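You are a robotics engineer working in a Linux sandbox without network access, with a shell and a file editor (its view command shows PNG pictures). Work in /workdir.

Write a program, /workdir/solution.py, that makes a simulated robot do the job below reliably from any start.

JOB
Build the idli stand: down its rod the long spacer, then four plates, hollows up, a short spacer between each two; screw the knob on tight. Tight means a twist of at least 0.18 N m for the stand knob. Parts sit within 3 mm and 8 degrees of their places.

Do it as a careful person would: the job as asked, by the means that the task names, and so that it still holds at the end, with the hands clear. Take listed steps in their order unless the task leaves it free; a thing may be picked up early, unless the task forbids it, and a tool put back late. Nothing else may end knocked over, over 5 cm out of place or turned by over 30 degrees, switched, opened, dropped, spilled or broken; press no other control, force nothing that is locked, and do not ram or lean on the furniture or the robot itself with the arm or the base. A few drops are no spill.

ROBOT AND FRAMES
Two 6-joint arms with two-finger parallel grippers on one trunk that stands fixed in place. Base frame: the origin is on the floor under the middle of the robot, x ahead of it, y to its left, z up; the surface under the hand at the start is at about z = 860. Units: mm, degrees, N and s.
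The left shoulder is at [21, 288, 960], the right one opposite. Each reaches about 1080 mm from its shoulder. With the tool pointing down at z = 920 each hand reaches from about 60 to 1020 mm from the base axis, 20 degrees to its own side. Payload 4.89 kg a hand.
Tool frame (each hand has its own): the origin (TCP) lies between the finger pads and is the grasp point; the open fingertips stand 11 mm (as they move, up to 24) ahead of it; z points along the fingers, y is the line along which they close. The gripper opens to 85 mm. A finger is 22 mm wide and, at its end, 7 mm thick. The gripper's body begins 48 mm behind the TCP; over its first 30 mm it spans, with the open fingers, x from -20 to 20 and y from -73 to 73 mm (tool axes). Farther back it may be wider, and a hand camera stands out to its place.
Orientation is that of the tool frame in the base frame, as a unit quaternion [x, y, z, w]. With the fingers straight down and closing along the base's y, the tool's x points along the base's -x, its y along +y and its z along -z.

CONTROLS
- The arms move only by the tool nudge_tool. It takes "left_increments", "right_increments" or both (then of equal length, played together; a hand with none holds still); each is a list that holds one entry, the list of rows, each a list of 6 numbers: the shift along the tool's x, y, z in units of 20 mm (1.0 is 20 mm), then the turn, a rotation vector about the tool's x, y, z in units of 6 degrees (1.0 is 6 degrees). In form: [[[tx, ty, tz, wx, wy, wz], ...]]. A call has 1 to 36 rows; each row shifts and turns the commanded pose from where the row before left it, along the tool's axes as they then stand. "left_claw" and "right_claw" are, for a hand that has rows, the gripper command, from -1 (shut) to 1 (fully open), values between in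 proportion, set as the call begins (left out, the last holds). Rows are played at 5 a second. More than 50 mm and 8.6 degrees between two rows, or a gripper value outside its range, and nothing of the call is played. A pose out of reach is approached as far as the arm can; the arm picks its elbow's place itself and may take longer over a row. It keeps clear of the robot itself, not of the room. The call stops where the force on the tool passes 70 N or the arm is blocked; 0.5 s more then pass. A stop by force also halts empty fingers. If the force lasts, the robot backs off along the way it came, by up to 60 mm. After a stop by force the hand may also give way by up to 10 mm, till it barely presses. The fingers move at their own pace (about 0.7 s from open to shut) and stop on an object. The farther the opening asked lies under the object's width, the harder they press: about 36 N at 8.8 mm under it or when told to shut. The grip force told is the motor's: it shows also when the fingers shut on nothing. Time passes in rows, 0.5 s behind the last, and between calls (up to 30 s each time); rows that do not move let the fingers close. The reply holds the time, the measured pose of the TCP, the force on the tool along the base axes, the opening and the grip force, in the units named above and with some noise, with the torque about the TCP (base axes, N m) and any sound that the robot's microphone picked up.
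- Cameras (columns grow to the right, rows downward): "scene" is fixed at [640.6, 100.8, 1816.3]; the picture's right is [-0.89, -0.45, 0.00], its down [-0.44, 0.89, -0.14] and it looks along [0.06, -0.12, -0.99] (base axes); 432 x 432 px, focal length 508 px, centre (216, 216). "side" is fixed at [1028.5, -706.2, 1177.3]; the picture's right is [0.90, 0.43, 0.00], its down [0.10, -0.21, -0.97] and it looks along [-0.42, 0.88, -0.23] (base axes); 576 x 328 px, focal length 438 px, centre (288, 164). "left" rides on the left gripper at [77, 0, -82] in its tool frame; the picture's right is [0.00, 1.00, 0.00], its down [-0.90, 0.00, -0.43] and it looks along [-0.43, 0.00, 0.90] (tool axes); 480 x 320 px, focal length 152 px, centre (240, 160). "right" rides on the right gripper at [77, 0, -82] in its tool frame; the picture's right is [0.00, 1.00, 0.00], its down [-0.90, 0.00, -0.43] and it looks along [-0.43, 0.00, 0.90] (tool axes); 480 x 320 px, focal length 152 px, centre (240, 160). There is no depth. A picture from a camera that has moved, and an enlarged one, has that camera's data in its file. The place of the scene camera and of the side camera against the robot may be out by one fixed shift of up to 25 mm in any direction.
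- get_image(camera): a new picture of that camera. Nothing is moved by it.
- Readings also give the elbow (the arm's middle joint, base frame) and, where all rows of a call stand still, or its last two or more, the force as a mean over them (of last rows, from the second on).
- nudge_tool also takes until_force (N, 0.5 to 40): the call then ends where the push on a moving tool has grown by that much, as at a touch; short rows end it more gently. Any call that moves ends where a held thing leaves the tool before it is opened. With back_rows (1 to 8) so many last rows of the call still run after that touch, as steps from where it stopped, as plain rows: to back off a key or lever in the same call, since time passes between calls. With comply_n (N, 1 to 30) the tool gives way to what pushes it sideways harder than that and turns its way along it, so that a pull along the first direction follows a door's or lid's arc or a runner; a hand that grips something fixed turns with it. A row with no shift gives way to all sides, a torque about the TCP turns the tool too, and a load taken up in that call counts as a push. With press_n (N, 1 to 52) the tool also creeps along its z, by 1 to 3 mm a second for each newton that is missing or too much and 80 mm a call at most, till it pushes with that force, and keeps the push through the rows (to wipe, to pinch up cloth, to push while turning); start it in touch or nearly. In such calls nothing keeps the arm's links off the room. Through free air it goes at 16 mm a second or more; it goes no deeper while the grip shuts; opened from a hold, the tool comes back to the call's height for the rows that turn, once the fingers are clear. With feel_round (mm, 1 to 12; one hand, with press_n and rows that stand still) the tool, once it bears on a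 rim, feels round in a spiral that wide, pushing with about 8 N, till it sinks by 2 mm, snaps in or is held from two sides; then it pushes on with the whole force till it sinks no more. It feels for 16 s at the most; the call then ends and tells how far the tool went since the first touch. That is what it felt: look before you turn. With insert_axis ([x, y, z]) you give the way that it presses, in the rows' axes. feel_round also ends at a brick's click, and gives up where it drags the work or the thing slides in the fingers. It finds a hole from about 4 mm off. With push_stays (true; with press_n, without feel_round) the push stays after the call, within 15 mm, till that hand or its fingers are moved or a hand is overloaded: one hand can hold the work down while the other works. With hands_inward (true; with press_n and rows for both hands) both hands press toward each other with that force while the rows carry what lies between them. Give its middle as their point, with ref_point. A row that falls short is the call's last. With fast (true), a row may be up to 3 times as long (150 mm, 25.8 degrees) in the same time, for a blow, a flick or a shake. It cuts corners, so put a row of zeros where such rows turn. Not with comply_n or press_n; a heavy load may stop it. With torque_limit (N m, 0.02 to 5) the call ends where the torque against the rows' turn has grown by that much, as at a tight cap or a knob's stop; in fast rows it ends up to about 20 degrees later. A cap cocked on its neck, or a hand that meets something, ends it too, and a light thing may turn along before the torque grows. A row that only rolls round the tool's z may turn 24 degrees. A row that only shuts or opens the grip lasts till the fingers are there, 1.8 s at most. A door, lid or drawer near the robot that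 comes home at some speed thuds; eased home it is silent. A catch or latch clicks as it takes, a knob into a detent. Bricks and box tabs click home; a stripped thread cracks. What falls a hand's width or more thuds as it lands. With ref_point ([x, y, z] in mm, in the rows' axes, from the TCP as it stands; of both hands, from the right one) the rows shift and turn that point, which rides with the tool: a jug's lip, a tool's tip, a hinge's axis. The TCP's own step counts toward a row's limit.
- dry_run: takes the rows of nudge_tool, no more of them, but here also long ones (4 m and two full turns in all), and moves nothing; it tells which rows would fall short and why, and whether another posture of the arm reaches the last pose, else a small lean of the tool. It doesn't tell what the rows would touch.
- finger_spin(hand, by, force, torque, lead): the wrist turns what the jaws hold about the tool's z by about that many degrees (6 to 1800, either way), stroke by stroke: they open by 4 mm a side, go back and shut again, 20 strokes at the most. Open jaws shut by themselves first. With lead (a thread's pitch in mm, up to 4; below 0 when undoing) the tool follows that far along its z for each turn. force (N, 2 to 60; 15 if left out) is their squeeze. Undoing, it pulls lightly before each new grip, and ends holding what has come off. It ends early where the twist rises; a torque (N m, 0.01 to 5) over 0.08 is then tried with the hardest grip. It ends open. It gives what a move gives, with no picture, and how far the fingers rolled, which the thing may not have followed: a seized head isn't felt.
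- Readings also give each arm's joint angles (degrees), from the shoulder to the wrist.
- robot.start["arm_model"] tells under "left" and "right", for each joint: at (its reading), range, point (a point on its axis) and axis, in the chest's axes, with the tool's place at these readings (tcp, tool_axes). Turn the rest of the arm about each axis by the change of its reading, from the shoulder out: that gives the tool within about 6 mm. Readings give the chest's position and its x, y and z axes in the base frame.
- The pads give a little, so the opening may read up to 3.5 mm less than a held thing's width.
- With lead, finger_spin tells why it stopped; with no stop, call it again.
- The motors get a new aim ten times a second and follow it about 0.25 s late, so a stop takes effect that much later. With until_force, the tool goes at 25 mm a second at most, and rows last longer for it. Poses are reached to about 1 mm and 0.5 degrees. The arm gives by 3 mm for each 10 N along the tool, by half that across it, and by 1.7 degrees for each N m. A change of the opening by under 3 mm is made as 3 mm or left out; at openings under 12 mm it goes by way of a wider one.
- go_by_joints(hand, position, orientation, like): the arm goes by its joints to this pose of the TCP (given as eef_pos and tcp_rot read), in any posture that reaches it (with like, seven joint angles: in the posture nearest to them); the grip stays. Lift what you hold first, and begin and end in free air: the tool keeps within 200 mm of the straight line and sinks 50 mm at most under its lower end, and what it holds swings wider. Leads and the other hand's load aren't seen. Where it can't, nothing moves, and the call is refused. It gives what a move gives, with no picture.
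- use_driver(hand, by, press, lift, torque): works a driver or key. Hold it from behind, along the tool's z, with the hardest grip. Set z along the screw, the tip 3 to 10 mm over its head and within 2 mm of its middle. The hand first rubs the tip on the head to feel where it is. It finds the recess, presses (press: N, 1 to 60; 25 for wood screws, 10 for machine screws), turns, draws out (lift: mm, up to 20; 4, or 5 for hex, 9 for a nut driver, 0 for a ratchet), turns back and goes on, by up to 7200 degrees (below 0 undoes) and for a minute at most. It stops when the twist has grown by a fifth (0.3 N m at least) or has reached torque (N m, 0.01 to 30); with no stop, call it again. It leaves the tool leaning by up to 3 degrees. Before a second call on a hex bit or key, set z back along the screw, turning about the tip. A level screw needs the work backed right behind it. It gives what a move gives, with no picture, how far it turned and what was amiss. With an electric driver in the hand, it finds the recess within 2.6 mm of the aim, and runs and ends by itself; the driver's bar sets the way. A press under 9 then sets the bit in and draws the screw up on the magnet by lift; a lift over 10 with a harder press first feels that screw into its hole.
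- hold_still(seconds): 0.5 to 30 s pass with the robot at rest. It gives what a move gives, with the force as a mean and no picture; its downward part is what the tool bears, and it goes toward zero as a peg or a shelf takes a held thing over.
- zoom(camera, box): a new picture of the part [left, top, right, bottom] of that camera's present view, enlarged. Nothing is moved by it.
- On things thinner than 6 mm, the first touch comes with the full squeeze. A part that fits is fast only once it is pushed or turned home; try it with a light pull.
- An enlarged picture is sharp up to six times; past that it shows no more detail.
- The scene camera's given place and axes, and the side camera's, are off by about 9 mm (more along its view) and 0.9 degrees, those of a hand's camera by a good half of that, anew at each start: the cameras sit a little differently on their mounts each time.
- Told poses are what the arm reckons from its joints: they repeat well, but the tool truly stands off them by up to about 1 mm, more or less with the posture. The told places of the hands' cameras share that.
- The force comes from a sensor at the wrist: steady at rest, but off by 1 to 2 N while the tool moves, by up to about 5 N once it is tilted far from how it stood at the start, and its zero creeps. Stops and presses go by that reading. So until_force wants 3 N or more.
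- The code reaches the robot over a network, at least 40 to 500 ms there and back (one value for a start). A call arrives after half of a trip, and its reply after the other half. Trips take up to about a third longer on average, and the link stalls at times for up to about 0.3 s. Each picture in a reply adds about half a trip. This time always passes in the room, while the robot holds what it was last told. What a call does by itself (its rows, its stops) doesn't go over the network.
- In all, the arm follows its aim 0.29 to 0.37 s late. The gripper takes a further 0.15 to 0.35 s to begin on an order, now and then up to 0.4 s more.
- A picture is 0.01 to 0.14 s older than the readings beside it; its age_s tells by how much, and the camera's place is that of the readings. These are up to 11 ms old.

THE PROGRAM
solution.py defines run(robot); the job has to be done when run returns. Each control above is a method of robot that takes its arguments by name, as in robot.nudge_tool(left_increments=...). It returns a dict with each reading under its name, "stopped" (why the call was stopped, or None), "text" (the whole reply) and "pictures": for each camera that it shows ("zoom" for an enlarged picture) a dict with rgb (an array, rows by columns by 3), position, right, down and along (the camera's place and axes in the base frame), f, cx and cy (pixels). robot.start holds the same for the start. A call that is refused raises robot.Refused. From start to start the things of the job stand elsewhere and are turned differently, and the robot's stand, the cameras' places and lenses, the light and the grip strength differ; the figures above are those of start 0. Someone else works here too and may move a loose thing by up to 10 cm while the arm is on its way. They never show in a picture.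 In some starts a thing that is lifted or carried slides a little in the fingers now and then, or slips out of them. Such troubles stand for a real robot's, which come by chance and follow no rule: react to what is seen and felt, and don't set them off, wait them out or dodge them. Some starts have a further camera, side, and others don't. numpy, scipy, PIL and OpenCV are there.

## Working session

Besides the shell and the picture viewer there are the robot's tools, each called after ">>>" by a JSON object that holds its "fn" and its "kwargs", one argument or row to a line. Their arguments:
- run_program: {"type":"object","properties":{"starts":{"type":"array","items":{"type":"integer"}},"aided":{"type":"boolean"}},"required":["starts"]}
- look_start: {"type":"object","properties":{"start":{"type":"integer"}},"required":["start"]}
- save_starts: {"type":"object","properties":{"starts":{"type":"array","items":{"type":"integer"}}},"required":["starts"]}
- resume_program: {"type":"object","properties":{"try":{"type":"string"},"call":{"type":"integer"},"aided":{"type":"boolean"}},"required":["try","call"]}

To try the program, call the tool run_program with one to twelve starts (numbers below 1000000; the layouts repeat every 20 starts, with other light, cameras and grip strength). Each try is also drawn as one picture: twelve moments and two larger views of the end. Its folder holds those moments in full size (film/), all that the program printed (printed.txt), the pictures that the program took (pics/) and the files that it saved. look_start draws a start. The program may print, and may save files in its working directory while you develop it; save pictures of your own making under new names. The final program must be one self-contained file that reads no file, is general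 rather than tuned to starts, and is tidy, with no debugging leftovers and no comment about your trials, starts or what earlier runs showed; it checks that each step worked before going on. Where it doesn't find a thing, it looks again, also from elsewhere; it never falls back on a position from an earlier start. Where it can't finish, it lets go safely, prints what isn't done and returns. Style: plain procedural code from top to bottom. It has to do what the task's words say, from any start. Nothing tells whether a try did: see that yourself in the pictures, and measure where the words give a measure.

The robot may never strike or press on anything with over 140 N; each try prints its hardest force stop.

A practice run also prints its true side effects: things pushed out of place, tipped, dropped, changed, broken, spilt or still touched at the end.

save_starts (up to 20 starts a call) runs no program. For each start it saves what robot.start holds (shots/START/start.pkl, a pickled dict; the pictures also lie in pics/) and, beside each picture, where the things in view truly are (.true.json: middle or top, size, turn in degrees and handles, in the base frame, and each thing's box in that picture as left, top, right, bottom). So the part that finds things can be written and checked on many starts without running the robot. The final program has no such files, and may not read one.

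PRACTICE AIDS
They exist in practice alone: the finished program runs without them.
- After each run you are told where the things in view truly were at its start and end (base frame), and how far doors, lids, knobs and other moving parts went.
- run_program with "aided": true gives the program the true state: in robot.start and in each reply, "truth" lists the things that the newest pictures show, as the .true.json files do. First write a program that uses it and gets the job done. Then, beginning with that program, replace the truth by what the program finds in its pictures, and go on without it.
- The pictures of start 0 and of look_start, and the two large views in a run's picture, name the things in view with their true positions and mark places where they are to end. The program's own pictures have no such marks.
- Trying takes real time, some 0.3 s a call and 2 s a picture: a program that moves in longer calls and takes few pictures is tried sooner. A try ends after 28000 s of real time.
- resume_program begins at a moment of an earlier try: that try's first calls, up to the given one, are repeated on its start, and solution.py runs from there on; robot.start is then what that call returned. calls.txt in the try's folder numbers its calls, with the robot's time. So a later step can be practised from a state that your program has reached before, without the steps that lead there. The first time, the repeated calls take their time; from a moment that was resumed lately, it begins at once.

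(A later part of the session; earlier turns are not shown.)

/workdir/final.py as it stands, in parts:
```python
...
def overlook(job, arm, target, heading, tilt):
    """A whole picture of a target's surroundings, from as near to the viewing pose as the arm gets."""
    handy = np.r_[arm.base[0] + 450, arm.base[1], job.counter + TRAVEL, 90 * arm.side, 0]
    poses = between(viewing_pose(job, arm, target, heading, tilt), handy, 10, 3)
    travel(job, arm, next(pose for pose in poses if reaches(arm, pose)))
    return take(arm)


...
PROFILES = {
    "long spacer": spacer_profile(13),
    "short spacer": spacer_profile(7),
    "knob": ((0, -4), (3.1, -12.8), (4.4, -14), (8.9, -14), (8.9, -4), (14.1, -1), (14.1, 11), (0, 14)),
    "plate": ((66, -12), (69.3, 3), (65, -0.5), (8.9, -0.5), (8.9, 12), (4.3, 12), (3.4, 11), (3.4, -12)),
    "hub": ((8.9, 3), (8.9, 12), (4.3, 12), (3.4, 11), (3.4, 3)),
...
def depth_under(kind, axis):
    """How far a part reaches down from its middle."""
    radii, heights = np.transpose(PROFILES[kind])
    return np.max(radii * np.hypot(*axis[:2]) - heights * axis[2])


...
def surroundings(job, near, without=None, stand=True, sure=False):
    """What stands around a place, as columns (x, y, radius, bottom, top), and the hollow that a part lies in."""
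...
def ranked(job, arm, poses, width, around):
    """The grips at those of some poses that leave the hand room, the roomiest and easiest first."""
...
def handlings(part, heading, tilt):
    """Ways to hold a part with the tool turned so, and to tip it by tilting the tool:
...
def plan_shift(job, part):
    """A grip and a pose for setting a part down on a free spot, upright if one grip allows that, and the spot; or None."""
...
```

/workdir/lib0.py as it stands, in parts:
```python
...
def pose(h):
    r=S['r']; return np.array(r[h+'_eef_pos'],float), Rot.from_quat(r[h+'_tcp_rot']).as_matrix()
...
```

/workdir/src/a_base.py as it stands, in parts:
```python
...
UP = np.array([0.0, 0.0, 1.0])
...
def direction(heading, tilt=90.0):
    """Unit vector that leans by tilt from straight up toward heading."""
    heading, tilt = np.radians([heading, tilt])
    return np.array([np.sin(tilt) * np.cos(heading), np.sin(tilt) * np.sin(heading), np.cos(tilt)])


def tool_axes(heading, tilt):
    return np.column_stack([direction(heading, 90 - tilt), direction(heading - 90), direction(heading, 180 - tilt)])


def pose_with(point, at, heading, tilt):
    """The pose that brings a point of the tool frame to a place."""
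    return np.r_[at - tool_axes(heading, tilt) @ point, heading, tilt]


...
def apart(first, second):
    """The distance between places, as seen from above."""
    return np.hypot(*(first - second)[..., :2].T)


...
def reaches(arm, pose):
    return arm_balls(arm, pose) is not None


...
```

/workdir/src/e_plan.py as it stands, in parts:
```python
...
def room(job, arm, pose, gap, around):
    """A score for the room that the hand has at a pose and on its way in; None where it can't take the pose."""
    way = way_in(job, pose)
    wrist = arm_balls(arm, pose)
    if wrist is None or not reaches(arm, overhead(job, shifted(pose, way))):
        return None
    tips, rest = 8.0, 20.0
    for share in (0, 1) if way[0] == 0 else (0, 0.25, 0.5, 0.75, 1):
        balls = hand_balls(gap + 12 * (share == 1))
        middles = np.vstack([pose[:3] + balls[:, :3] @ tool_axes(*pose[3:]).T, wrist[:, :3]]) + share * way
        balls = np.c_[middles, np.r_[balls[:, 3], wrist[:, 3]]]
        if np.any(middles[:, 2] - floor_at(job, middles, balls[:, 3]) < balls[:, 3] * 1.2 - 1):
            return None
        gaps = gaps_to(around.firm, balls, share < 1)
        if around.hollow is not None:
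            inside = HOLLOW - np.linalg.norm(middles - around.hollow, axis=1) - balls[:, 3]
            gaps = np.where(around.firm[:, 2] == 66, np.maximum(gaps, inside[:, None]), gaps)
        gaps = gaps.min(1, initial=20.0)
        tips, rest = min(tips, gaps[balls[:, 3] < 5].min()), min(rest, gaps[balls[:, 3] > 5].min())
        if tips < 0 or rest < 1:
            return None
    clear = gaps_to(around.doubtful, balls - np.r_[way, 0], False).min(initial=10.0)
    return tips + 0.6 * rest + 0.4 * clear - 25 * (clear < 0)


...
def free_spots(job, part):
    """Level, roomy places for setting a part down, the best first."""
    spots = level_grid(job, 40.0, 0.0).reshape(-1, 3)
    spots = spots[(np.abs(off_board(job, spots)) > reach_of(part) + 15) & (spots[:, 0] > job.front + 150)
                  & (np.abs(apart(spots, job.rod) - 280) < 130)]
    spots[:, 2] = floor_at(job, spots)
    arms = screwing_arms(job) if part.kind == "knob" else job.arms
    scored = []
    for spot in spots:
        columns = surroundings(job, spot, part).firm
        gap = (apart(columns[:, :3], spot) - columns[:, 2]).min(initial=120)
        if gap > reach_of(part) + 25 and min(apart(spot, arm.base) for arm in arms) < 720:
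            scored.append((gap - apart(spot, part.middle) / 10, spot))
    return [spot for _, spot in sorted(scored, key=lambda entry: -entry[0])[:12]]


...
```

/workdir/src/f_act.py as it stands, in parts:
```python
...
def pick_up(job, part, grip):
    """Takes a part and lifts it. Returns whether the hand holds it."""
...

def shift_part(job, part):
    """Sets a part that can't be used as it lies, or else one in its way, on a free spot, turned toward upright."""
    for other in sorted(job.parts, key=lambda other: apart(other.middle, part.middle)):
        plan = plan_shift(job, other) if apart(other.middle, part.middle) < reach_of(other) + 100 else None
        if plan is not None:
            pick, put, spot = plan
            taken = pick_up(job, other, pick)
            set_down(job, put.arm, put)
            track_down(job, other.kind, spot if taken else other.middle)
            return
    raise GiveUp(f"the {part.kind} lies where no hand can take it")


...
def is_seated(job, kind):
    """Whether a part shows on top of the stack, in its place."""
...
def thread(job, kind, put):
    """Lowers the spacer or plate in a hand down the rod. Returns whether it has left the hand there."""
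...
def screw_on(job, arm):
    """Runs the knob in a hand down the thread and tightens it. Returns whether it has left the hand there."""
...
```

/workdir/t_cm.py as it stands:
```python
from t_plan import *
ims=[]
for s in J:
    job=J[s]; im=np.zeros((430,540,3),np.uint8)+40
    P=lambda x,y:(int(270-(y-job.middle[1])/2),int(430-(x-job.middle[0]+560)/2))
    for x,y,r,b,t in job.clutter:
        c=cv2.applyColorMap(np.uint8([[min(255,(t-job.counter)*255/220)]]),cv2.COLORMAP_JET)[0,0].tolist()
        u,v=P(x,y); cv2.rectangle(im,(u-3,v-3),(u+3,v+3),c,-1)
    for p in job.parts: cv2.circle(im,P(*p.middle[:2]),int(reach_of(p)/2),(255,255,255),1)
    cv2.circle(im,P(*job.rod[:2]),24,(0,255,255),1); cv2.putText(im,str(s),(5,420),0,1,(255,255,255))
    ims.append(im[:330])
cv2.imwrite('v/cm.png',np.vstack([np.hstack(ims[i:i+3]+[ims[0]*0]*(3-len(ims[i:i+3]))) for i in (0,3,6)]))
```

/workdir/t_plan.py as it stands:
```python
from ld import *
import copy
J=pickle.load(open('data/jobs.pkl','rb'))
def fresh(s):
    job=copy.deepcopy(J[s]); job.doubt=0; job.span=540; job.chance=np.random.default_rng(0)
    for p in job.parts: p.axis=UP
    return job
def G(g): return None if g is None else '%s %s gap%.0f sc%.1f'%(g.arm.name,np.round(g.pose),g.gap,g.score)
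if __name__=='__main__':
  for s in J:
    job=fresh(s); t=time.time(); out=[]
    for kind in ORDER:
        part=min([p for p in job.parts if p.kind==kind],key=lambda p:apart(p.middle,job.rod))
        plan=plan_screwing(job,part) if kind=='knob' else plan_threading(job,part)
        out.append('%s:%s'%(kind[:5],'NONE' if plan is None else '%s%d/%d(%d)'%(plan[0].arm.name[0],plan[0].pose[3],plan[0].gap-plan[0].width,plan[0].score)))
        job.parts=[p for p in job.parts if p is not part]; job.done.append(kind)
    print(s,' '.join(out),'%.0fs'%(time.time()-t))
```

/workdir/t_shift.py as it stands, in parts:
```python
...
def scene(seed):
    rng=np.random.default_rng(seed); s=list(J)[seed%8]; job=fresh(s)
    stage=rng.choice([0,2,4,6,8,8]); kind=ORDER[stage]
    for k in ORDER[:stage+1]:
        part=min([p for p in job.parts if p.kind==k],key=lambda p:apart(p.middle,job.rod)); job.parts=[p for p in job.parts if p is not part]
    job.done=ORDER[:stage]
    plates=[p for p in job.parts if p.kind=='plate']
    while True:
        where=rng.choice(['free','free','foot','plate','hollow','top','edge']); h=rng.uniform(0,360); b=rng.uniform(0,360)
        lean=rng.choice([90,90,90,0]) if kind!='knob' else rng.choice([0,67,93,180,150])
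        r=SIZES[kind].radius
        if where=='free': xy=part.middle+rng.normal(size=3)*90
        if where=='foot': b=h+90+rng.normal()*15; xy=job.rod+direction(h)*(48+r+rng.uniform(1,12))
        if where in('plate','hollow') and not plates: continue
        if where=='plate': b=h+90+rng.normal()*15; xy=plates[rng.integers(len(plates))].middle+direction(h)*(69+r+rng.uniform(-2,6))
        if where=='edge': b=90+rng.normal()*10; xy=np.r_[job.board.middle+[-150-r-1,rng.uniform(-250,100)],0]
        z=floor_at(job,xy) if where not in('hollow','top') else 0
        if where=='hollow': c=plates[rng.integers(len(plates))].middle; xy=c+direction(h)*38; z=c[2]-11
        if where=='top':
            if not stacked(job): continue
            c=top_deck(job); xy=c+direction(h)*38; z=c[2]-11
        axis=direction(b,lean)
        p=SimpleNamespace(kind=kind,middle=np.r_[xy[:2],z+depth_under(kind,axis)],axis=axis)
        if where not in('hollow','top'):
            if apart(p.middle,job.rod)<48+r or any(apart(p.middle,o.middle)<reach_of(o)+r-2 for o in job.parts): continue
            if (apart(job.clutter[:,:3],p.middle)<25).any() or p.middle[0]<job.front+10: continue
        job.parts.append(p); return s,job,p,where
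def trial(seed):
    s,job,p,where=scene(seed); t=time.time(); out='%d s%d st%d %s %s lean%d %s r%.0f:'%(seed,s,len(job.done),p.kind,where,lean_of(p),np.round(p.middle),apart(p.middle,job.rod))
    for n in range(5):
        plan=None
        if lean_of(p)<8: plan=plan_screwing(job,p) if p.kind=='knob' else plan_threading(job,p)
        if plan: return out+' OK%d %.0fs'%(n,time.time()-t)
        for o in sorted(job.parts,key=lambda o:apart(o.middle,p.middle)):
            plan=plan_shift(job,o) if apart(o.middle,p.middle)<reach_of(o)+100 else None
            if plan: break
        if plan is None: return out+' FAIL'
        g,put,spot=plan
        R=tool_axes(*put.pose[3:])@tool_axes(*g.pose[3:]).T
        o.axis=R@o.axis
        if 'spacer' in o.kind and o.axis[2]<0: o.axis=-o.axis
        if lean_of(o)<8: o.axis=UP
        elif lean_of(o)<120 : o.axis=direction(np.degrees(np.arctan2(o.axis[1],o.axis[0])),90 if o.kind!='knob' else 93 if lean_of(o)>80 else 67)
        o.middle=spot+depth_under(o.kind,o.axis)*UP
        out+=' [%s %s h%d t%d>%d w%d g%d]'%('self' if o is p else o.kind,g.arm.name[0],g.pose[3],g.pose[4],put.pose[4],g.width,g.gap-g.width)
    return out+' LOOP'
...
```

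```bash
cd /workdir && sed -i 's/False).min(initial=10.0)/False).min(initial=50.0)/; s/tips + 0.6 \* rest + 0.4 \* clear/tips + 0.6 * rest + 0.2 * clear/' src/e_plan.py && sh build.sh && python3 t_plan.py; OMP_NUM_THREADS=1 timeout 550 python3 t_shift.py 0 100 | grep -vE "OK[0-3]"; python3 t_cm.py
```

```text
1261 final.py
41 long :r40/13(40) plate:r40/13(42) short:r40/13(41) plate:r60/13(42) short:r40/13(42) plate:l-30/13(0) short:r30/13(32) plate:r80/13(35) knob:NONE 3s
43 long :r120/13(38) plate:l-30/13(41) short:r50/13(37) plate:r60/13(42) short:r40/13(36) plate:l-90/13(37) short:l-60/13(42) plate:l-20/13(33) knob:NONE 3s
51 long :r40/13(36) plate:l-30/13(41) short:r50/13(35) plate:r60/13(42) short:r40/13(35) plate:r320/13(32) short:l-60/13(42) plate:l-20/13(3) knob:NONE 2s
40 long :r40/13(40) plate:r40/13(42) short:r60/13(37) plate:r60/13(42) short:r60/13(41) plate:r320/13(32) short:l-60/13(42) plate:l-30/13(0) knob:NONE 2s
44 long :r120/13(40) plate:r40/13(42) short:r70/13(39) plate:r60/13(42) short:r40/13(42) plate:l-90/13(42) short:l-140/13(40) plate:r100/13(39) knob:l-60/13(42) 3s
58 long :r360/13(31) plate:l-50/13(42) short:r50/13(33) plate:l-30/13(41) short:r50/13(31) plate:r340/13(32) short:l-60/13(42) plate:l-20/13(36) knob:NONE 2s
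52 long :r40/13(41) plate:r40/13(42) short:r70/13(40) plate:r60/13(42) short:r80/13(42) plate:r90/13(40) short:r40/13(42) plate:l-90/13(39) knob:r70/13(39) 3s
54 long :r360/13(26) plate:l-40/13(42) short:r50/13(34) plate:l-50/13(42) short:r40/13(32) plate:l-90/13(33) short:l-60/13(42) plate:l-20/13(31) knob:l-120/13(40) 3s
112 long :r40/13(41) plate:r40/13(40) short:r70/13(39) plate:r60/13(42) short:r160/13(38) plate:r90/13(34) short:r190/13(38) plate:r110/13(5) knob:r70/13(40) 3s
117 long :r50/13(33) plate:l-30/13(41) short:r50/13(41) plate:r60/13(42) short:r70/13(36) plate:l-100/13(41) short:l-60/13(42) plate:l-110/13(1) knob:r60/13(4) 3s
121 long :r40/13(40) plate:r40/13(42) short:r40/13(41) plate:l-50/13(42) short:r40/13(35) plate:l-30/13(0) short:l-50/13(31) plate:r320/13(32) knob:NONE 3s
124 long :r40/13(41) plate:r40/13(42) short:r40/13(38) plate:r60/13(42) short:r170/13(37) plate:l-90/13(41) short:l-140/13(40) plate:r100/13(36) knob:r60/13(42) 3s
138 long :r110/13(34) plate:l-50/13(42) short:r50/13(33) plate:l-30/13(41) short:r70/13(30) plate:l-20/13(35) short:l-60/13(42) plate:r80/13(33) knob:NONE 2s
8 s41 st8 knob foot lean180 [818.  45. 882.] r68: FAIL
19 s40 st6 short spacer foot lean0 [808.  21. 875.] r65: FAIL
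22 s52 st8 knob foot lean67 [673.  71. 882.] r74: [self l h-86 t45>45 w31 g13] [self r h60 t15>15 w28 g13] [self r h60 t15>15 w28 g13] [self r h59 t15>15 w28 g13] [self r h59 t15>15 w28 g13] LOOP
24 s41 st4 short spacer foot lean90 [698.  86. 876.] r63: FAIL
58 s51 st6 short spacer foot lean90 [792.  59. 875.] r59: FAIL
60 s44 st2 short spacer foot lean0 [662.  11. 875.] r63: FAIL
83 s40 st8 knob foot lean67 [814.  69. 881.] r66: FAIL
```

```bash
cd /workdir && cat > t_dbg.py <<'E'
from t_shift import *
s,job,p,where=scene(22)
for n in range(3):
    g,put,spot=plan_shift(job,p); print(p.middle,p.axis,G(g),G(put),spot)
    R=tool_axes(*put.pose[3:])@tool_axes(*g.pose[3:]).T; p.axis=R@p.axis; p.axis=direction(np.degrees(np.arctan2(p.axis[1],p.axis[0])),67); p.middle=spot+depth_under(p.kind,p.axis)*UP
around=surroundings(job,p.middle,p); b=np.degrees(np.arctan2(p.axis[1],p.axis[0])); print(b,job.front)
for arm in job.arms:
  for h in (b-360,b-180,b,b+180,b+360):
    for t in range(-45,61,15):
        if reaches(arm,np.r_[p.middle,h,t]):
            for merit,hold,after,depth in handlings(p,h,t):
                if merit>0: print(arm.name,round(h),t,after,merit,[G(g) for g in ranked(job,arm,[pose_with(hold,p.middle,h,t)],28,around)])
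E
python3 t_dbg.py
```

```text
[673.19  71.02 881.83] [-0.92 -0.06  0.39] left [672.  84. 895. -87.  45.] gap45 sc-36.8 left [718. 174. 899. -30.  45.] gap45 sc31.7 [728.6  167.4  868.17]
[728.6  167.4  881.83] [-0.46 -0.8   0.39] right [726. 163. 899.  60.  15.] gap41 sc42.3 right [726. 163. 903.  60.  15.] gap41 sc42.8 [728.6  167.4  868.17]
[728.6  167.4  881.83] [-0.46 -0.8   0.39] right [726. 163. 899.  60.  15.] gap41 sc42.3 right [726. 163. 903.  60.  15.] gap41 sc42.8 [728.6  167.4  868.17]
-120.00000000000001 308.6
left -300 30 -37.0 100 []
left -300 45 -22.0 100 []
left -300 60 -7.0 100 []
left -120 -45 22.0 100 []
left -120 -30 37.0 100 []
left -120 -15 52.0 100 []
right 60 30 -37.0 100 []
right 60 45 -22.0 100 []
right 60 60 -7.0 100 []
right 240 -45 22.0 100 []
right 240 -30 37.0 100 []
right 240 -15 52.0 100 []
```

```bash
cd /workdir && python3 - <<'E'
def sub(f, old, new):
    s=open(f).read(); assert s.count(old)==1,(f,old,s.count(old)); open(f,'w').write(s.replace(old,new))
sub('src/e_plan.py','''    """Level, roomy places for setting a part down, the best first."""''','''    """Level places for setting a part down, the best first: roomy, near, and well back from the counter's edge."""''')
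sub('src/e_plan.py','''.min(initial=120)''','''.min(initial=160)''')
sub('src/e_plan.py','''            scored.append((gap - apart(spot, part.middle) / 10, spot))
''','''            score = gap - apart(spot, part.middle) / 10 + min(spot[0] - job.front, 300) / 5
            scored.append((score + 10 * job.doubt * job.chance.normal(), spot))
''')
sub('src/f_act.py','''            shift_part(job, part)
            continue
''','''            shift_part(job, part)
            job.doubt += 0.7
            continue
''')
sub('t_shift.py',"        g,put,spot=plan\n","        g,put,spot=plan; job.doubt+=0.7\n")
sub('t_shift.py',"list(J)[seed%8]","list(J)[seed%len(J)]")
sub('t_shift.py',"for n in range(5)","for n in range(8)")
E
sh build.sh; OMP_NUM_THREADS=1 timeout 570 python3 t_shift.py 0 300 > v/shift.txt; grep -oE "(OK[0-9]|FAIL|LOOP)" v/shift.txt | sort | uniq -c;  grep -vE "OK[0-3]" v/shift.txt
```

```text
1263 final.py
     16 FAIL
     38 OK0
     50 OK1
    145 OK2
     19 OK3
      1 OK4
8 s112 st8 knob foot lean180 [718.  -6. 881.] r68: FAIL
19 s52 st6 short spacer foot lean0 [708. -29. 875.] r65: FAIL
24 s124 st4 short spacer foot lean90 [547.  35. 876.] r63: FAIL
54 s51 st2 short spacer free lean0 [686. 113. 875.] r65: FAIL
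58 s52 st6 short spacer foot lean90 [693. -40. 876.] r59: FAIL
60 s112 st2 short spacer foot lean0 [712.  10. 874.] r63: FAIL
78 s41 st8 knob foot lean0 [810.  15. 882.] r70: FAIL
83 s58 st8 knob foot lean67 [813. 218. 882.] r66: FAIL
90 s138 st6 short spacer foot lean90 [726. 147. 876.] r58: FAIL
143 s41 st8 knob foot lean180 [823.  39. 882.] r73: FAIL
169 s41 st8 knob top lean180 [ 742.   13. 1003.] r38: [self r h68 t0>0 w28 g13] [self r h60 t45>-45 w28 g13] [self r h74 t0>0 w28 g13] [self l h-105 t45>-45 w28 g13] OK4 14s
189 s54 st4 short spacer plate lean90 [907. 413. 868.] r336: [plate l h-15 t45>45 w18 g13] FAIL
202 s54 st2 short spacer foot lean90 [642. 171. 876.] r62: [plate l h-45 t45>45 w18 g13] FAIL
222 s43 st4 short spacer foot lean0 [683.  44. 875.] r58: FAIL
229 s112 st6 short spacer foot lean90 [617.  46. 875.] r57: FAIL
263 s40 st8 knob foot lean93 [798.  94. 882.] r65: FAIL
265 s58 st8 knob foot lean67 [805. 234. 882.] r65: FAIL
```

```bash
cd /workdir && awk 'length>120{print FILENAME":"FNR": "length}' src/*.py; python3 - <<'E'
import ast,re
src=open('final.py').read(); t=ast.parse(src)
for n in t.body:
    names=[n.name] if isinstance(n,(ast.FunctionDef,ast.ClassDef)) else [x.id for tg in getattr(n,'targets',[]) for x in ast.walk(tg) if isinstance(x,ast.Name)]
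    for name in names:
        if len(re.findall(r'\b'+name+r'\b',src))<2: print('unused',name)
    if isinstance(n,ast.FunctionDef):
        used={x.id for x in ast.walk(n) if isinstance(x,ast.Name) and isinstance(x.ctx,ast.Load)}
        for a in n.args.args:
            if a.arg not in used: print('unused arg',n.name,a.arg)
        for x in ast.walk(n):
            if isinstance(x,ast.Name) and isinstance(x.ctx,ast.Store) and x.id not in used and x.id!='_': print('unused var',n.name,x.id)
E
```

```text
src/b_map.py:120: 121
src/b_map.py:129: 121
src/c_fit.py:6: 123
src/c_fit.py:57: 121
src/e_plan.py:35: 124
src/e_plan.py:59: 121
src/e_plan.py:196: 121
src/e_plan.py:205: 123
src/f_act.py:253: 121
```

```bash
cd /workdir && for x in b_map.py:120 b_map.py:129 c_fit.py:6 c_fit.py:57 e_plan.py:35 e_plan.py:59 e_plan.py:196 e_plan.py:205 f_act.py:253; do sed -n "${x#*:}p" src/${x%:*}; done
```

```text
        pictures = [overlook(job, arm, np.array([x, -y * arm.side, job.counter]), 60 * arm.side, 30) for arm in job.arms]
    """Places where something hides the surface out to the inner radius and not from the outer one on, clearest first."""
    return ((3.4, 0), (3.4, 1.2 - half), (4.6, -half), (7.9, -half), (7.9, half), (4.6, half), (3.4, half - 1.2), (3.4, 0))
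    """How well a part's edges, with a tolerance of spread mm, are borne out at each of some places, and their length."""
        columns += [(*(middle + 66 * direction(heading))[:2], 4, bottom + 4, middle[2] + 3) for heading in range(0, 360, 6)]
    """From a low pose to where the hand hovers before it: straight up, or along the fingers out from under the stack."""
    goals = {0: 100} | ({180: 100, -180: 100} if part.kind != "knob" else {90: 50, -90: 50} if abs(toward) > 100 else {})
    """A grip and a pose for setting a part down on a free spot, upright if one grip allows that, and the spot; or None."""
        left_there = pick_up(job, part, pick) and (screw_on(job, pick.arm) if kind == "knob" else thread(job, kind, put))
```

```bash
cd /workdir && python3 - <<'E'
def sub(f, old, new):
    f='src/'+f; s=open(f).read(); assert s.count(old)==1,(f,old,s.count(old)); open(f,'w').write(s.replace(old,new))
sub('b_map.py','''        pictures = [overlook(job, arm, np.array([x, -y * arm.side, job.counter]), 60 * arm.side, 30) for arm in job.arms]''',
'''        pictures = [overlook(job, arm, np.r_[x, -y * arm.side, job.counter], 60 * arm.side, 30) for arm in job.arms]''')
sub('b_map.py','''Places where something hides the surface out to the inner radius and not from the outer one on, clearest first.''','''Places where the surface is hidden out to the inner radius and bare from the outer one on, clearest first.''')
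sub('c_fit.py','''    return ((3.4, 0), (3.4, 1.2 - half), (4.6, -half), (7.9, -half), (7.9, half), (4.6, half), (3.4, half - 1.2), (3.4, 0))''',
'''    upper = [(7.9, half), (4.6, half), (3.4, half - 1.2), (3.4, 0)]
    return [(radius, -height) for radius, height in upper[::-1]] + upper''')
sub('c_fit.py','''How well a part's edges, with a tolerance of spread mm, are borne out at each of some places, and their length.''','''How well a part's edges are borne out, to within spread mm, at each of some places, and their length.''')
sub('e_plan.py','''        columns += [(*(middle + 66 * direction(heading))[:2], 4, bottom + 4, middle[2] + 3) for heading in range(0, 360, 6)]''',
'''        rim = [middle + 66 * direction(heading) for heading in range(0, 360, 6)]
        columns += [(x, y, 4, bottom + 4, z + 3) for x, y, z in rim]''')
sub('e_plan.py','''From a low pose to where the hand hovers before it: straight up, or along the fingers out from under the stack.''','''From a low pose to where the hand hovers before it: straight up, or backward out from under the stack.''')
sub('e_plan.py','''    goals = {0: 100} | ({180: 100, -180: 100} if part.kind != "knob" else {90: 50, -90: 50} if abs(toward) > 100 else {})
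''','''    goals = {0: 100}
    if part.kind != "knob":
        goals |= {180: 100, -180: 100}
    elif abs(toward) > 100:
        goals |= {90: 50, -90: 50}
''')
sub('e_plan.py','''A grip and a pose for setting a part down on a free spot, upright if one grip allows that, and the spot; or None.''','''A grip, a pose and a free spot for setting a part down, upright if one grip allows that; or None.''')
sub('f_act.py','''        left_there = pick_up(job, part, pick) and (screw_on(job, pick.arm) if kind == "knob" else thread(job, kind, put))
        if left_there and is_seated(job, kind):
            return
''','''        if pick_up(job, part, pick):
            left_there = screw_on(job, pick.arm) if kind == "knob" else thread(job, kind, put)
            if left_there and is_seated(job, kind):
                return
''')
E
sh build.sh; awk 'length>120' final.py | wc -l; python3 -c "
exec(open('final.py').read()); print(PROFILES['short spacer'])"; python3 t_plan.py | head -3
```

```text
1270 final.py
0
[(3.4, 0), (3.4, -5.8), (4.6, -7), (7.9, -7), (7.9, 7), (4.6, 7), (3.4, 5.8), (3.4, 0)]
41 long :r40/13(40) plate:r40/13(42) short:r40/13(41) plate:r60/13(42) short:r40/13(42) plate:l-30/13(0) short:r30/13(32) plate:r80/13(35) knob:NONE 2s
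43 long :r120/13(38) plate:l-30/13(41) short:r50/13(37) plate:r60/13(42) short:r40/13(36) plate:l-90/13(37) short:l-60/13(42) plate:l-20/13(33) knob:NONE 2s
51 long :r40/13(36) plate:l-30/13(41) short:r50/13(35) plate:r60/13(42) short:r40/13(35) plate:r320/13(32) short:l-60/13(42) plate:l-20/13(3) knob:NONE 2s
```

>>> {"fn": "run_program", "kwargs": {
  "starts": [200,201,202,203,204,205,206,207,208,209]
}}

```text
start 200: the program ran to its end; ended at 1272 s after 507 calls; force stops 0; side effects: none; picture: runs/027_start200/film.png
truly, at the start (base frame, mm): long spacer middle [775.0, -40.0, 881.0], turned -90.0 degrees; idli plate middle [750.0, 225.0, 880.0], turned -90.0 degrees; short spacer middle [732.0, -90.0, 875.0], turned -52.0 degrees; idli plate middle [907.0, 229.0, 880.0], turned -177.0 degrees; short spacer middle [723.0, -152.0, 875.0], turned -132.0 degrees; idli plate middle [900.0, 50.0, 880.0], turned -40.0 degrees; short spacer middle [722.0, -26.0, 875.0], turned -104.0 degrees; idli plate middle [900.0, -125.0, 880.0], turned -15.0 degrees; stand knob middle [730.0, -201.0, 882.0], turned 51.0 degrees; coconut half middle [740.0, -390.0, 885.0], turned -90.0 degrees; peanut meal bowl middle [700.0, -490.0, 879.0], turned -90.0 degrees; idli stand foot middle [750.0, 50.0, 944.0], turned -90.0 degrees
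truly, at the end (base frame, mm): long spacer middle [750.0, 48.0, 893.0], turned -61.0 degrees; idli plate middle [750.0, 49.0, 940.0], turned -97.0 degrees; short spacer middle [750.0, 49.0, 959.0], turned -52.0 degrees; idli plate middle [750.0, 49.0, 1000.0], turned 141.0 degrees; short spacer middle [750.0, 48.0, 989.0], turned -131.0 degrees; idli plate middle [750.0, 49.0, 910.0], turned -9.0 degrees; short spacer middle [750.0, 48.0, 929.0], turned -99.0 degrees; idli plate middle [750.0, 49.0, 970.0], turned -34.0 degrees; stand knob middle [750.0, 49.0, 1026.0], turned 54.0 degrees; peanut meal bowl middle [700.0, -490.0, 879.0], turned -90.0 degrees
truly, parts that move: coconut scraper crank turns from 0 (shut) to 360 (open) degrees: 0 at the start, 0 to 0 on the way, 0 at the end; lime press lever turns from 0 (shut) to 100 (open) degrees: 100 at the start, 100 to 100 on the way, 100 at the end; coffee mill crank turns from 0 (shut) to 360 (open) degrees: 0 at the start, 0 to 0 on the way, 0 at the end
The stand is built; its knob took a twist of 0.32 N m.
cpu 36

start 201: the program ran to its end; ended at 3019 s after 1199 calls; force stops 0; side effects: none; picture: runs/027_start201/film.png
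truly, at the start (base frame, mm): long spacer middle [775.0, -40.0, 881.0], turned -90.0 degrees; idli plate middle [750.0, 225.0, 880.0], turned -90.0 degrees; short spacer middle [712.0, -92.0, 875.0], turned 83.0 degrees; idli plate middle [900.0, 225.0, 880.0], turned -65.0 degrees; short spacer middle [715.0, -160.0, 875.0], turned -90.0 degrees; idli plate middle [900.0, 50.0, 880.0], turned -40.0 degrees; short spacer middle [698.0, -32.0, 875.0], turned -14.0 degrees; idli plate middle [900.0, -125.0, 880.0], turned -15.0 degrees; stand knob middle [755.0, -162.0, 882.0], turned 169.0 degrees; coconut half middle [740.0, -390.0, 885.0], turned -90.0 degrees; idli stand foot middle [750.0, 50.0, 944.0], turned -90.0 degrees; peanut meal bowl middle [700.0, -490.0, 879.0], turned -90.0 degrees; blue parts board middle [825.0, 50.0, 864.0], turned -90.0 degrees
truly, at the end (base frame, mm): long spacer middle [752.0, 52.0, 893.0], turned -77.0 degrees; idli plate middle [753.0, 51.0, 940.0], turned -104.0 degrees; short spacer middle [753.0, 51.0, 959.0], turned 22.0 degrees; idli plate middle [753.0, 52.0, 970.0], turned -100.0 degrees; short spacer middle [753.0, 51.0, 989.0], turned -105.0 degrees; idli plate middle [753.0, 51.0, 910.0], turned -27.0 degrees; short spacer middle [752.0, 52.0, 929.0], turned -3.0 degrees; idli plate middle [753.0, 51.0, 1000.0], turned -23.0 degrees; stand knob middle [752.0, 52.0, 1026.0], turned -117.0 degrees; peanut meal bowl middle [700.0, -490.0, 879.0], turned -90.0 degrees
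truly, parts that move: coconut scraper crank turns from 0 (shut) to 360 (open) degrees: 0 at the start, 0 to 0 on the way, 0 at the end; lime press lever turns from 0 (shut) to 100 (open) degrees: 100 at the start, 100 to 100 on the way, 100 at the end; coffee mill crank turns from 0 (shut) to 360 (open) degrees: 0 at the start, 0 to 0 on the way, 0 at the end; puri press lid turns from 0 (shut) to 100 (open) degrees: 100 at the start, 100 to 100 on the way, 100 at the end
The stand is built; its knob took a twist of 0.33 N m.
cpu 323

start 202: the program ran to its end; ended at 997 s after 445 calls; force stops 0; side effects: none; picture: runs/027_start202/film.png
truly, at the start (base frame, mm): long spacer middle [675.0, -90.0, 881.0], turned -90.0 degrees; idli plate middle [650.0, 175.0, 880.0], turned -90.0 degrees; short spacer middle [615.0, -150.0, 875.0], turned -90.0 degrees; idli plate middle [819.0, 205.0, 880.0], turned -172.0 degrees; short spacer middle [615.0, -210.0, 875.0], turned -90.0 degrees; idli plate middle [800.0, 0.0, 880.0], turned -40.0 degrees; short spacer middle [615.0, -90.0, 875.0], turned -90.0 degrees; idli plate middle [800.0, -175.0, 880.0], turned -15.0 degrees; stand knob middle [659.0, -208.0, 882.0], turned -4.0 degrees; idli stand foot middle [650.0, 0.0, 944.0], turned -90.0 degrees; coconut half middle [640.0, -440.0, 885.0], turned -90.0 degrees; blue parts board middle [725.0, 0.0, 864.0], turned -90.0 degrees; peanut meal bowl middle [600.0, -540.0, 879.0], turned -90.0 degrees
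truly, at the end (base frame, mm): long spacer middle [652.0, 1.0, 893.0], turned -87.0 degrees; idli plate middle [652.0, 1.0, 940.0], turned -113.0 degrees; short spacer middle [652.0, 1.0, 959.0], turned -72.0 degrees; idli plate middle [652.0, 1.0, 1000.0], turned -145.0 degrees; short spacer middle [652.0, 1.0, 989.0], turned -69.0 degrees; idli plate middle [652.0, 1.0, 910.0], turned -34.0 degrees; short spacer middle [652.0, 1.0, 929.0], turned -116.0 degrees; idli plate middle [652.0, 1.0, 970.0], turned -10.0 degrees; stand knob middle [652.0, 1.0, 1026.0], turned -130.0 degrees; peanut meal bowl middle [600.0, -540.0, 879.0], turned -90.0 degrees; coconut half middle [640.0, -440.0, 885.0], turned -90.0 degrees; round rolling board middle [685.0, 500.0, 877.0], turned -90.0 degrees; oil bowl middle [600.0, 675.0, 880.0], turned -90.0 degrees
truly, parts that move: third top prep drawer slides from 0 (shut) to 290 (open) mm: 0 at the start, 0 to 0 on the way, 0 at the end; coconut scraper crank turns from 0 (shut) to 360 (open) degrees: 0 at the start, 0 to 0 on the way, 0 at the end; coffee mill crank turns from 0 (shut) to 360 (open) degrees: 0 at the start, 0 to 0 on the way, 0 at the end; second top prep drawer slides from 0 (shut) to 290 (open) mm: 0 at the start, 0 to 0 on the way, 0 at the end; lime press lever turns from 0 (shut) to 100 (open) degrees: 100 at the start, 100 to 100 on the way, 100 at the end; puri press lid turns from 0 (shut) to 100 (open) degrees: 100 at the start, 100 to 100 on the way, 100 at the end
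The stand is built; its knob took a twist of 0.36 N m.
cpu 27

start 203: the program ran to its end; ended at 1137 s after 474 calls; force stops 0; side effects: none; picture: runs/027_start203/film.png
truly, at the start (base frame, mm): long spacer middle [725.0, 10.0, 881.0], turned -90.0 degrees; idli plate middle [700.0, 275.0, 880.0], turned -90.0 degrees; short spacer middle [665.0, -50.0, 875.0], turned -90.0 degrees; idli plate middle [850.0, 275.0, 880.0], turned -65.0 degrees; short spacer middle [673.0, -106.0, 875.0], turned -63.0 degrees; idli plate middle [850.0, 100.0, 880.0], turned -40.0 degrees; short spacer middle [665.0, 10.0, 875.0], turned -90.0 degrees; idli plate middle [850.0, -75.0, 880.0], turned -15.0 degrees; stand knob middle [636.0, -211.0, 874.0], turned 166.0 degrees; idli stand foot middle [700.0, 100.0, 944.0], turned -90.0 degrees; coconut half middle [690.0, -340.0, 885.0], turned -90.0 degrees; peanut meal bowl middle [650.0, -440.0, 879.0], turned -90.0 degrees; blue parts board middle [775.0, 100.0, 864.0], turned -90.0 degrees; coconut scraper crank middle [910.0, -277.0, 970.0], turned to 0.0 degrees (shut 0.0, open 360.0)
truly, at the end (base frame, mm): long spacer middle [700.0, 99.0, 893.0], turned -91.0 degrees; idli plate middle [700.0, 99.0, 940.0], turned -97.0 degrees; short spacer middle [700.0, 98.0, 959.0], turned -71.0 degrees; idli plate middle [700.0, 99.0, 1000.0], turned -107.0 degrees; short spacer middle [700.0, 99.0, 989.0], turned -65.0 degrees; idli plate middle [701.0, 99.0, 910.0], turned -71.0 degrees; short spacer middle [700.0, 99.0, 929.0], turned -81.0 degrees; idli plate middle [700.0, 99.0, 970.0], turned 7.0 degrees; stand knob middle [700.0, 99.0, 1026.0], turned -154.0 degrees; peanut meal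 bowl middle [650.0, -440.0, 879.0], turned -90.0 degrees; coconut half middle [690.0, -340.0, 885.0], turned -90.0 degrees
truly, parts that move: coconut scraper crank turns from 0 (shut) to 360 (open) degrees: 0 at the start, 0 to 0 on the way, 0 at the end; lime press lever turns from 0 (shut) to 100 (open) degrees: 100 at the start, 100 to 100 on the way, 100 at the end; coffee mill crank turns from 0 (shut) to 360 (open) degrees: 0 at the start, 0 to 0 on the way, 0 at the end
The stand is built; its knob took a twist of 0.33 N m.
cpu 37

start 204: the program ran to its end; ended at 1923 s after 766 calls; force stops 0; side effects: none; picture: runs/027_start204/film.png
truly, at the start (base frame, mm): long spacer middle [625.0, -90.0, 881.0], turned -90.0 degrees; idli plate middle [600.0, 175.0, 880.0], turned -90.0 degrees; short spacer middle [565.0, -150.0, 875.0], turned -90.0 degrees; idli plate middle [750.0, 175.0, 880.0], turned -65.0 degrees; short spacer middle [583.0, -210.0, 875.0], turned -94.0 degrees; idli plate middle [750.0, 0.0, 880.0], turned -40.0 degrees; short spacer middle [565.0, -90.0, 875.0], turned -90.0 degrees; idli plate middle [750.0, -175.0, 880.0], turned -15.0 degrees; stand knob middle [469.0, -142.0, 874.0], turned 166.0 degrees; coconut half middle [590.0, -440.0, 885.0], turned -90.0 degrees; peanut meal bowl middle [550.0, -540.0, 879.0], turned -90.0 degrees; coconut scraper crank middle [810.0, -377.0, 970.0], turned to 0.0 degrees (shut 0.0, open 360.0); idli stand foot middle [600.0, 0.0, 944.0], turned -90.0 degrees; spice box lid middle [650.0, -730.0, 932.0], turned -90.0 degrees
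truly, at the end (base frame, mm): long spacer middle [601.0, 0.0, 893.0], turned 59.0 degrees; idli plate middle [601.0, 0.0, 940.0], turned -96.0 degrees; short spacer middle [601.0, 0.0, 959.0], turned -69.0 degrees; idli plate middle [601.0, 0.0, 1000.0], turned -97.0 degrees; short spacer middle [601.0, 0.0, 989.0], turned -97.0 degrees; idli plate middle [601.0, 0.0, 910.0], turned -51.0 degrees; short spacer middle [601.0, 0.0, 929.0], turned -99.0 degrees; idli plate middle [601.0, 0.0, 970.0], turned 9.0 degrees; stand knob middle [601.0, 0.0, 1026.0], turned 38.0 degrees; coconut half middle [590.0, -440.0, 885.0], turned -90.0 degrees; peanut meal bowl middle [550.0, -540.0, 879.0], turned -90.0 degrees; round rolling board middle [635.0, 500.0, 877.0], turned -90.0 degrees; oil bowl middle [550.0, 675.0, 880.0], turned -90.0 degrees
truly, parts that move: coconut scraper crank turns from 0 (shut) to 360 (open) degrees: 0 at the start, 0 to 0 on the way, 0 at the end; coffee mill crank turns from 0 (shut) to 360 (open) degrees: 0 at the start, 0 to 0 on the way, 0 at the end; lime press lever turns from 0 (shut) to 100 (open) degrees: 100 at the start, 100 to 100 on the way, 100 at the end; puri press lid turns from 0 (shut) to 100 (open) degrees: 100 at the start, 100 to 100 on the way, 100 at the end; fifth top prep drawer slides from 0 (shut) to 290 (open) mm: 0 at the start, 0 to 0 on the way, 0 at the end
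The stand is built; its knob took a twist of 0.34 N m.
cpu 297

start 205: the program ran to its end; ended at 914 s after 420 calls; force stops 0; side effects: none; picture: runs/027_start205/film.png
truly, at the start (base frame, mm): long spacer middle [625.0, 110.0, 881.0], turned -90.0 degrees; idli plate middle [600.0, 375.0, 880.0], turned -90.0 degrees; short spacer middle [565.0, 50.0, 875.0], turned -90.0 degrees; idli plate middle [760.0, 410.0, 880.0], turned -7.0 degrees; short spacer middle [582.0, 1.0, 875.0], turned -5.0 degrees; idli plate middle [750.0, 200.0, 880.0], turned -40.0 degrees; short spacer middle [565.0, 110.0, 875.0], turned -90.0 degrees; idli plate middle [768.0, 11.0, 880.0], turned 91.0 degrees; stand knob middle [626.0, -57.0, 882.0], turned 119.0 degrees; coconut half middle [590.0, -240.0, 885.0], turned -90.0 degrees; idli stand foot middle [600.0, 200.0, 944.0], turned -90.0 degrees; rolling pin middle [700.0, 535.0, 879.0], turned -90.0 degrees; blue parts board middle [675.0, 200.0, 864.0], turned -90.0 degrees; peanut meal bowl middle [550.0, -340.0, 879.0], turned -90.0 degrees; coconut scraper crank middle [810.0, -177.0, 970.0], turned to 0.0 degrees (shut 0.0, open 360.0); round rolling board middle [635.0, 700.0, 877.0], turned -90.0 degrees
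truly, at the end (base frame, mm): long spacer middle [601.0, 199.0, 893.0], turned -6.0 degrees; idli plate middle [601.0, 200.0, 940.0], turned -125.0 degrees; short spacer middle [601.0, 200.0, 959.0], turned 85.0 degrees; idli plate middle [601.0, 200.0, 1000.0], turned -69.0 degrees; short spacer middle [601.0, 200.0, 989.0], turned -17.0 degrees; idli plate middle [601.0, 200.0, 910.0], turned -61.0 degrees; short spacer middle [601.0, 200.0, 929.0], turned 108.0 degrees; idli plate middle [601.0, 200.0, 970.0], turned 108.0 degrees; stand knob middle [601.0, 200.0, 1026.0], turned 90.0 degrees; peanut meal bowl middle [550.0, -340.0, 879.0], turned -90.0 degrees; spice box lid middle [650.0, -530.0, 932.0], turned -90.0 degrees; round spice box middle [650.0, -530.0, 888.0], turned -90.0 degrees; coconut half middle [590.0, -240.0, 885.0], turned -90.0 degrees; rolling pin middle [700.0, 535.0, 879.0], turned -90.0 degrees
truly, parts that move: coconut scraper crank turns from 0 (shut) to 360 (open) degrees: 0 at the start, 0 to 0 on the way, 0 at the end; lime press lever turns from 0 (shut) to 100 (open) degrees: 100 at the start, 100 to 100 on the way, 100 at the end; coffee mill crank turns from 0 (shut) to 360 (open) degrees: 0 at the start, 0 to 0 on the way, 0 at the end; puri press lid turns from 0 (shut) to 100 (open) degrees: 100 at the start, 100 to 100 on the way, 100 at the end
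The stand is built; its knob took a twist of 0.31 N m.
cpu 31

start 206: the program ran to its end; ended at 1404 s after 580 calls; force stops 0; side effects: none; picture: runs/027_start206/film.png
truly, at the start (base frame, mm): long spacer middle [725.0, 10.0, 881.0], turned -90.0 degrees; idli plate middle [700.0, 275.0, 880.0], turned -90.0 degrees; short spacer middle [665.0, -50.0, 875.0], turned -90.0 degrees; idli plate middle [850.0, 275.0, 880.0], turned -65.0 degrees; short spacer middle [665.0, -110.0, 875.0], turned -90.0 degrees; idli plate middle [850.0, 100.0, 880.0], turned -40.0 degrees; short spacer middle [665.0, 10.0, 875.0], turned -90.0 degrees; idli plate middle [850.0, -75.0, 880.0], turned -15.0 degrees; stand knob middle [736.0, -58.0, 882.0], turned -92.0 degrees; coconut half middle [690.0, -340.0, 885.0], turned -90.0 degrees; idli stand foot middle [700.0, 100.0, 944.0], turned -90.0 degrees; peanut meal bowl middle [650.0, -440.0, 879.0], turned -90.0 degrees; blue parts board middle [775.0, 100.0, 864.0], turned -90.0 degrees
truly, at the end (base frame, mm): long spacer middle [700.0, 99.0, 893.0], turned -117.0 degrees; idli plate middle [700.0, 99.0, 940.0], turned -107.0 degrees; short spacer middle [700.0, 99.0, 959.0], turned -81.0 degrees; idli plate middle [700.0, 99.0, 1000.0], turned -117.0 degrees; short spacer middle [700.0, 99.0, 989.0], turned -91.0 degrees; idli plate middle [700.0, 99.0, 910.0], turned -51.0 degrees; short spacer middle [700.0, 99.0, 929.0], turned -90.0 degrees; idli plate middle [700.0, 99.0, 970.0], turned -2.0 degrees; stand knob middle [700.0, 99.0, 1026.0], turned -128.0 degrees; peanut meal bowl middle [650.0, -440.0, 879.0], turned -90.0 degrees; coconut half middle [690.0, -340.0,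 885.0], turned -90.0 degrees
truly, parts that move: coconut scraper crank turns from 0 (shut) to 360 (open) degrees: 0 at the start, 0 to 0 on the way, 0 at the end; lime press lever turns from 0 (shut) to 100 (open) degrees: 100 at the start, 100 to 100 on the way, 100 at the end; coffee mill crank turns from 0 (shut) to 360 (open) degrees: 0 at the start, 0 to 0 on the way, 0 at the end; puri press lid turns from 0 (shut) to 100 (open) degrees: 100 at the start, 100 to 100 on the way, 100 at the end
The stand is built; its knob took a twist of 0.32 N m.
cpu 41

start 207: the program ran to its end; ended at 1074 s after 494 calls; force stops 0; side effects: none; picture: runs/027_start207/film.png
truly, at the start (base frame, mm): long spacer middle [725.0, 10.0, 881.0], turned -90.0 degrees; idli plate middle [700.0, 275.0, 880.0], turned -90.0 degrees; short spacer middle [650.0, -64.0, 875.0], turned 167.0 degrees; idli plate middle [850.0, 275.0, 880.0], turned -65.0 degrees; short spacer middle [647.0, -97.0, 875.0], turned 82.0 degrees; idli plate middle [850.0, 100.0, 880.0], turned -40.0 degrees; short spacer middle [665.0, 10.0, 875.0], turned -90.0 degrees; idli plate middle [850.0, -75.0, 880.0], turned -15.0 degrees; stand knob middle [614.0, 45.0, 874.0], turned 67.0 degrees; coconut half middle [690.0, -340.0, 885.0], turned -90.0 degrees; idli stand foot middle [700.0, 100.0, 944.0], turned -90.0 degrees; peanut meal bowl middle [650.0, -440.0, 879.0], turned -90.0 degrees; blue parts board middle [775.0, 100.0, 864.0], turned -90.0 degrees; coconut scraper crank middle [910.0, -277.0, 970.0], turned to 0.0 degrees (shut 0.0, open 360.0)
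truly, at the end (base frame, mm): long spacer middle [702.0, 101.0, 893.0], turned -83.0 degrees; idli plate middle [702.0, 101.0, 940.0], turned -89.0 degrees; short spacer middle [702.0, 100.0, 959.0], turned -169.0 degrees; idli plate middle [702.0, 100.0, 1000.0], turned -98.0 degrees; short spacer middle [702.0, 100.0, 989.0], turned 89.0 degrees; idli plate middle [702.0, 100.0, 910.0], turned -63.0 degrees; short spacer middle [702.0, 100.0, 929.0], turned -73.0 degrees; idli plate middle [702.0, 100.0, 970.0], turned 16.0 degrees; stand knob middle [702.0, 100.0, 1026.0], turned 132.0 degrees; peanut meal bowl middle [650.0, -440.0, 879.0], turned -90.0 degrees; coconut half middle [690.0, -340.0, 885.0], turned -90.0 degrees
truly, parts that move: coconut scraper crank turns from 0 (shut) to 360 (open) degrees: 0 at the start, 0 to 0 on the way, 0 at the end; lime press lever turns from 0 (shut) to 100 (open) degrees: 100 at the start, 100 to 100 on the way, 100 at the end; coffee mill crank turns from 0 (shut) to 360 (open) degrees: 0 at the start, 0 to 0 on the way, 0 at the end
The stand is built; its knob took a twist of 0.32 N m.
cpu 40

start 208: the program ran to its end; ended at 2369 s after 968 calls; force stops 0; side effects: none; picture: runs/027_start208/film.png
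truly, at the start (base frame, mm): long spacer middle [675.0, -40.0, 881.0], turned -90.0 degrees; idli plate middle [650.0, 225.0, 880.0], turned -90.0 degrees; short spacer middle [615.0, -100.0, 875.0], turned -90.0 degrees; idli plate middle [800.0, 225.0, 880.0], turned -65.0 degrees; short spacer middle [597.0, -157.0, 875.0], turned 118.0 degrees; idli plate middle [800.0, 50.0, 880.0], turned -40.0 degrees; short spacer middle [604.0, -52.0, 875.0], turned 19.0 degrees; idli plate middle [800.0, -125.0, 880.0], turned -15.0 degrees; stand knob middle [647.0, -199.0, 882.0], turned -42.0 degrees; idli stand foot middle [650.0, 50.0, 944.0], turned -90.0 degrees; blue parts board middle [725.0, 50.0, 864.0], turned -90.0 degrees; coconut half middle [640.0, -390.0, 885.0], turned -90.0 degrees; peanut meal bowl middle [600.0, -490.0, 879.0], turned -90.0 degrees; rolling pin middle [750.0, 385.0, 879.0], turned -90.0 degrees; coconut scraper crank middle [860.0, -327.0, 970.0], turned to 0.0 degrees (shut 0.0, open 360.0)
truly, at the end (base frame, mm): long spacer middle [652.0, 49.0, 893.0], turned -79.0 degrees; idli plate middle [652.0, 49.0, 940.0], turned -94.0 degrees; short spacer middle [652.0, 49.0, 929.0], turned -156.0 degrees; idli plate middle [652.0, 49.0, 1000.0], turned -15.0 degrees; short spacer middle [652.0, 49.0, 989.0], turned 121.0 degrees; idli plate middle [652.0, 49.0, 910.0], turned -29.0 degrees; short spacer middle [652.0, 49.0, 959.0], turned -68.0 degrees; idli plate middle [652.0, 49.0, 970.0], turned 25.0 degrees; stand knob middle [652.0, 49.0, 1026.0], turned -137.0 degrees; peanut meal bowl middle [600.0, -490.0, 879.0], turned -90.0 degrees; coconut half middle [640.0, -390.0, 885.0], turned -90.0 degrees; round rolling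 board middle [685.0, 550.0, 877.0], turned -90.0 degrees
truly, parts that move: coconut scraper crank turns from 0 (shut) to 360 (open) degrees: 0 at the start, 0 to 0 on the way, 0 at the end; lime press lever turns from 0 (shut) to 100 (open) degrees: 100 at the start, 100 to 100 on the way, 100 at the end; coffee mill crank turns from 0 (shut) to 360 (open) degrees: 0 at the start, 0 to 0 on the way, 0 at the end; puri press lid turns from 0 (shut) to 100 (open) degrees: 100 at the start, 100 to 100 on the way, 100 at the end
The stand is built; its knob took a twist of 0.32 N m.
cpu 146

start 209: the program ran to its end; ended at 1091 s after 462 calls; force stops 0; side effects: none; picture: runs/027_start209/film.png
truly, at the start (base frame, mm): long spacer middle [615.0, -38.0, 881.0], turned 110.0 degrees; idli plate middle [600.0, 225.0, 880.0], turned -90.0 degrees; short spacer middle [565.0, -100.0, 875.0], turned -90.0 degrees; idli plate middle [750.0, 225.0, 880.0], turned -65.0 degrees; short spacer middle [565.0, -160.0, 875.0], turned -90.0 degrees; idli plate middle [750.0, 50.0, 880.0], turned -40.0 degrees; short spacer middle [552.0, -34.0, 875.0], turned 115.0 degrees; idli plate middle [750.0, -125.0, 880.0], turned -15.0 degrees; stand knob middle [514.0, -137.0, 874.0], turned 8.0 degrees; idli stand foot middle [600.0, 50.0, 944.0], turned -90.0 degrees; blue parts board middle [675.0, 50.0, 864.0], turned -90.0 degrees; rolling pin middle [700.0, 385.0, 879.0], turned -90.0 degrees; coconut half middle [590.0, -390.0, 885.0], turned -90.0 degrees; coconut scraper crank middle [810.0, -327.0, 970.0], turned to 0.0 degrees (shut 0.0, open 360.0); peanut meal bowl middle [550.0, -490.0, 879.0], turned -90.0 degrees; round rolling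 board middle [635.0, 550.0, 877.0], turned -90.0 degrees
truly, at the end (base frame, mm): long spacer middle [603.0, 49.0, 893.0], turned 116.0 degrees; idli plate middle [603.0, 50.0, 940.0], turned -99.0 degrees; short spacer middle [603.0, 50.0, 959.0], turned 159.0 degrees; idli plate middle [603.0, 49.0, 1000.0], turned -110.0 degrees; short spacer middle [603.0, 49.0, 989.0], turned -13.0 degrees; idli plate middle [603.0, 50.0, 910.0], turned -65.0 degrees; short spacer middle [603.0, 49.0, 929.0], turned 122.0 degrees; idli plate middle [602.0, 49.0, 970.0], turned 4.0 degrees; stand knob middle [603.0, 49.0, 1026.0], turned -21.0 degrees; peanut meal bowl middle [550.0, -490.0, 879.0], turned -90.0 degrees; coconut half middle [590.0, -390.0, 885.0], turned -90.0 degrees; round rolling board middle [635.0, 550.0, 877.0], turned -90.0 degrees; spice box lid middle [650.0, -680.0, 932.0], turned -90.0 degrees; rolling pin middle [700.0, 385.0, 879.0], turned -90.0 degrees
truly, parts that move: coconut scraper crank turns from 0 (shut) to 360 (open) degrees: 0 at the start, 0 to 0 on the way, 0 at the end; lime press lever turns from 0 (shut) to 100 (open) degrees: 100 at the start, 100 to 100 on the way, 100 at the end; coffee mill crank turns from 0 (shut) to 360 (open) degrees: 0 at the start, 0 to 0 on the way, 0 at the end; puri press lid turns from 0 (shut) to 100 (open) degrees: 100 at the start, 100 to 100 on the way, 100 at the end
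The stand is built; its knob took a twist of 0.31 N m.
cpu 32
```

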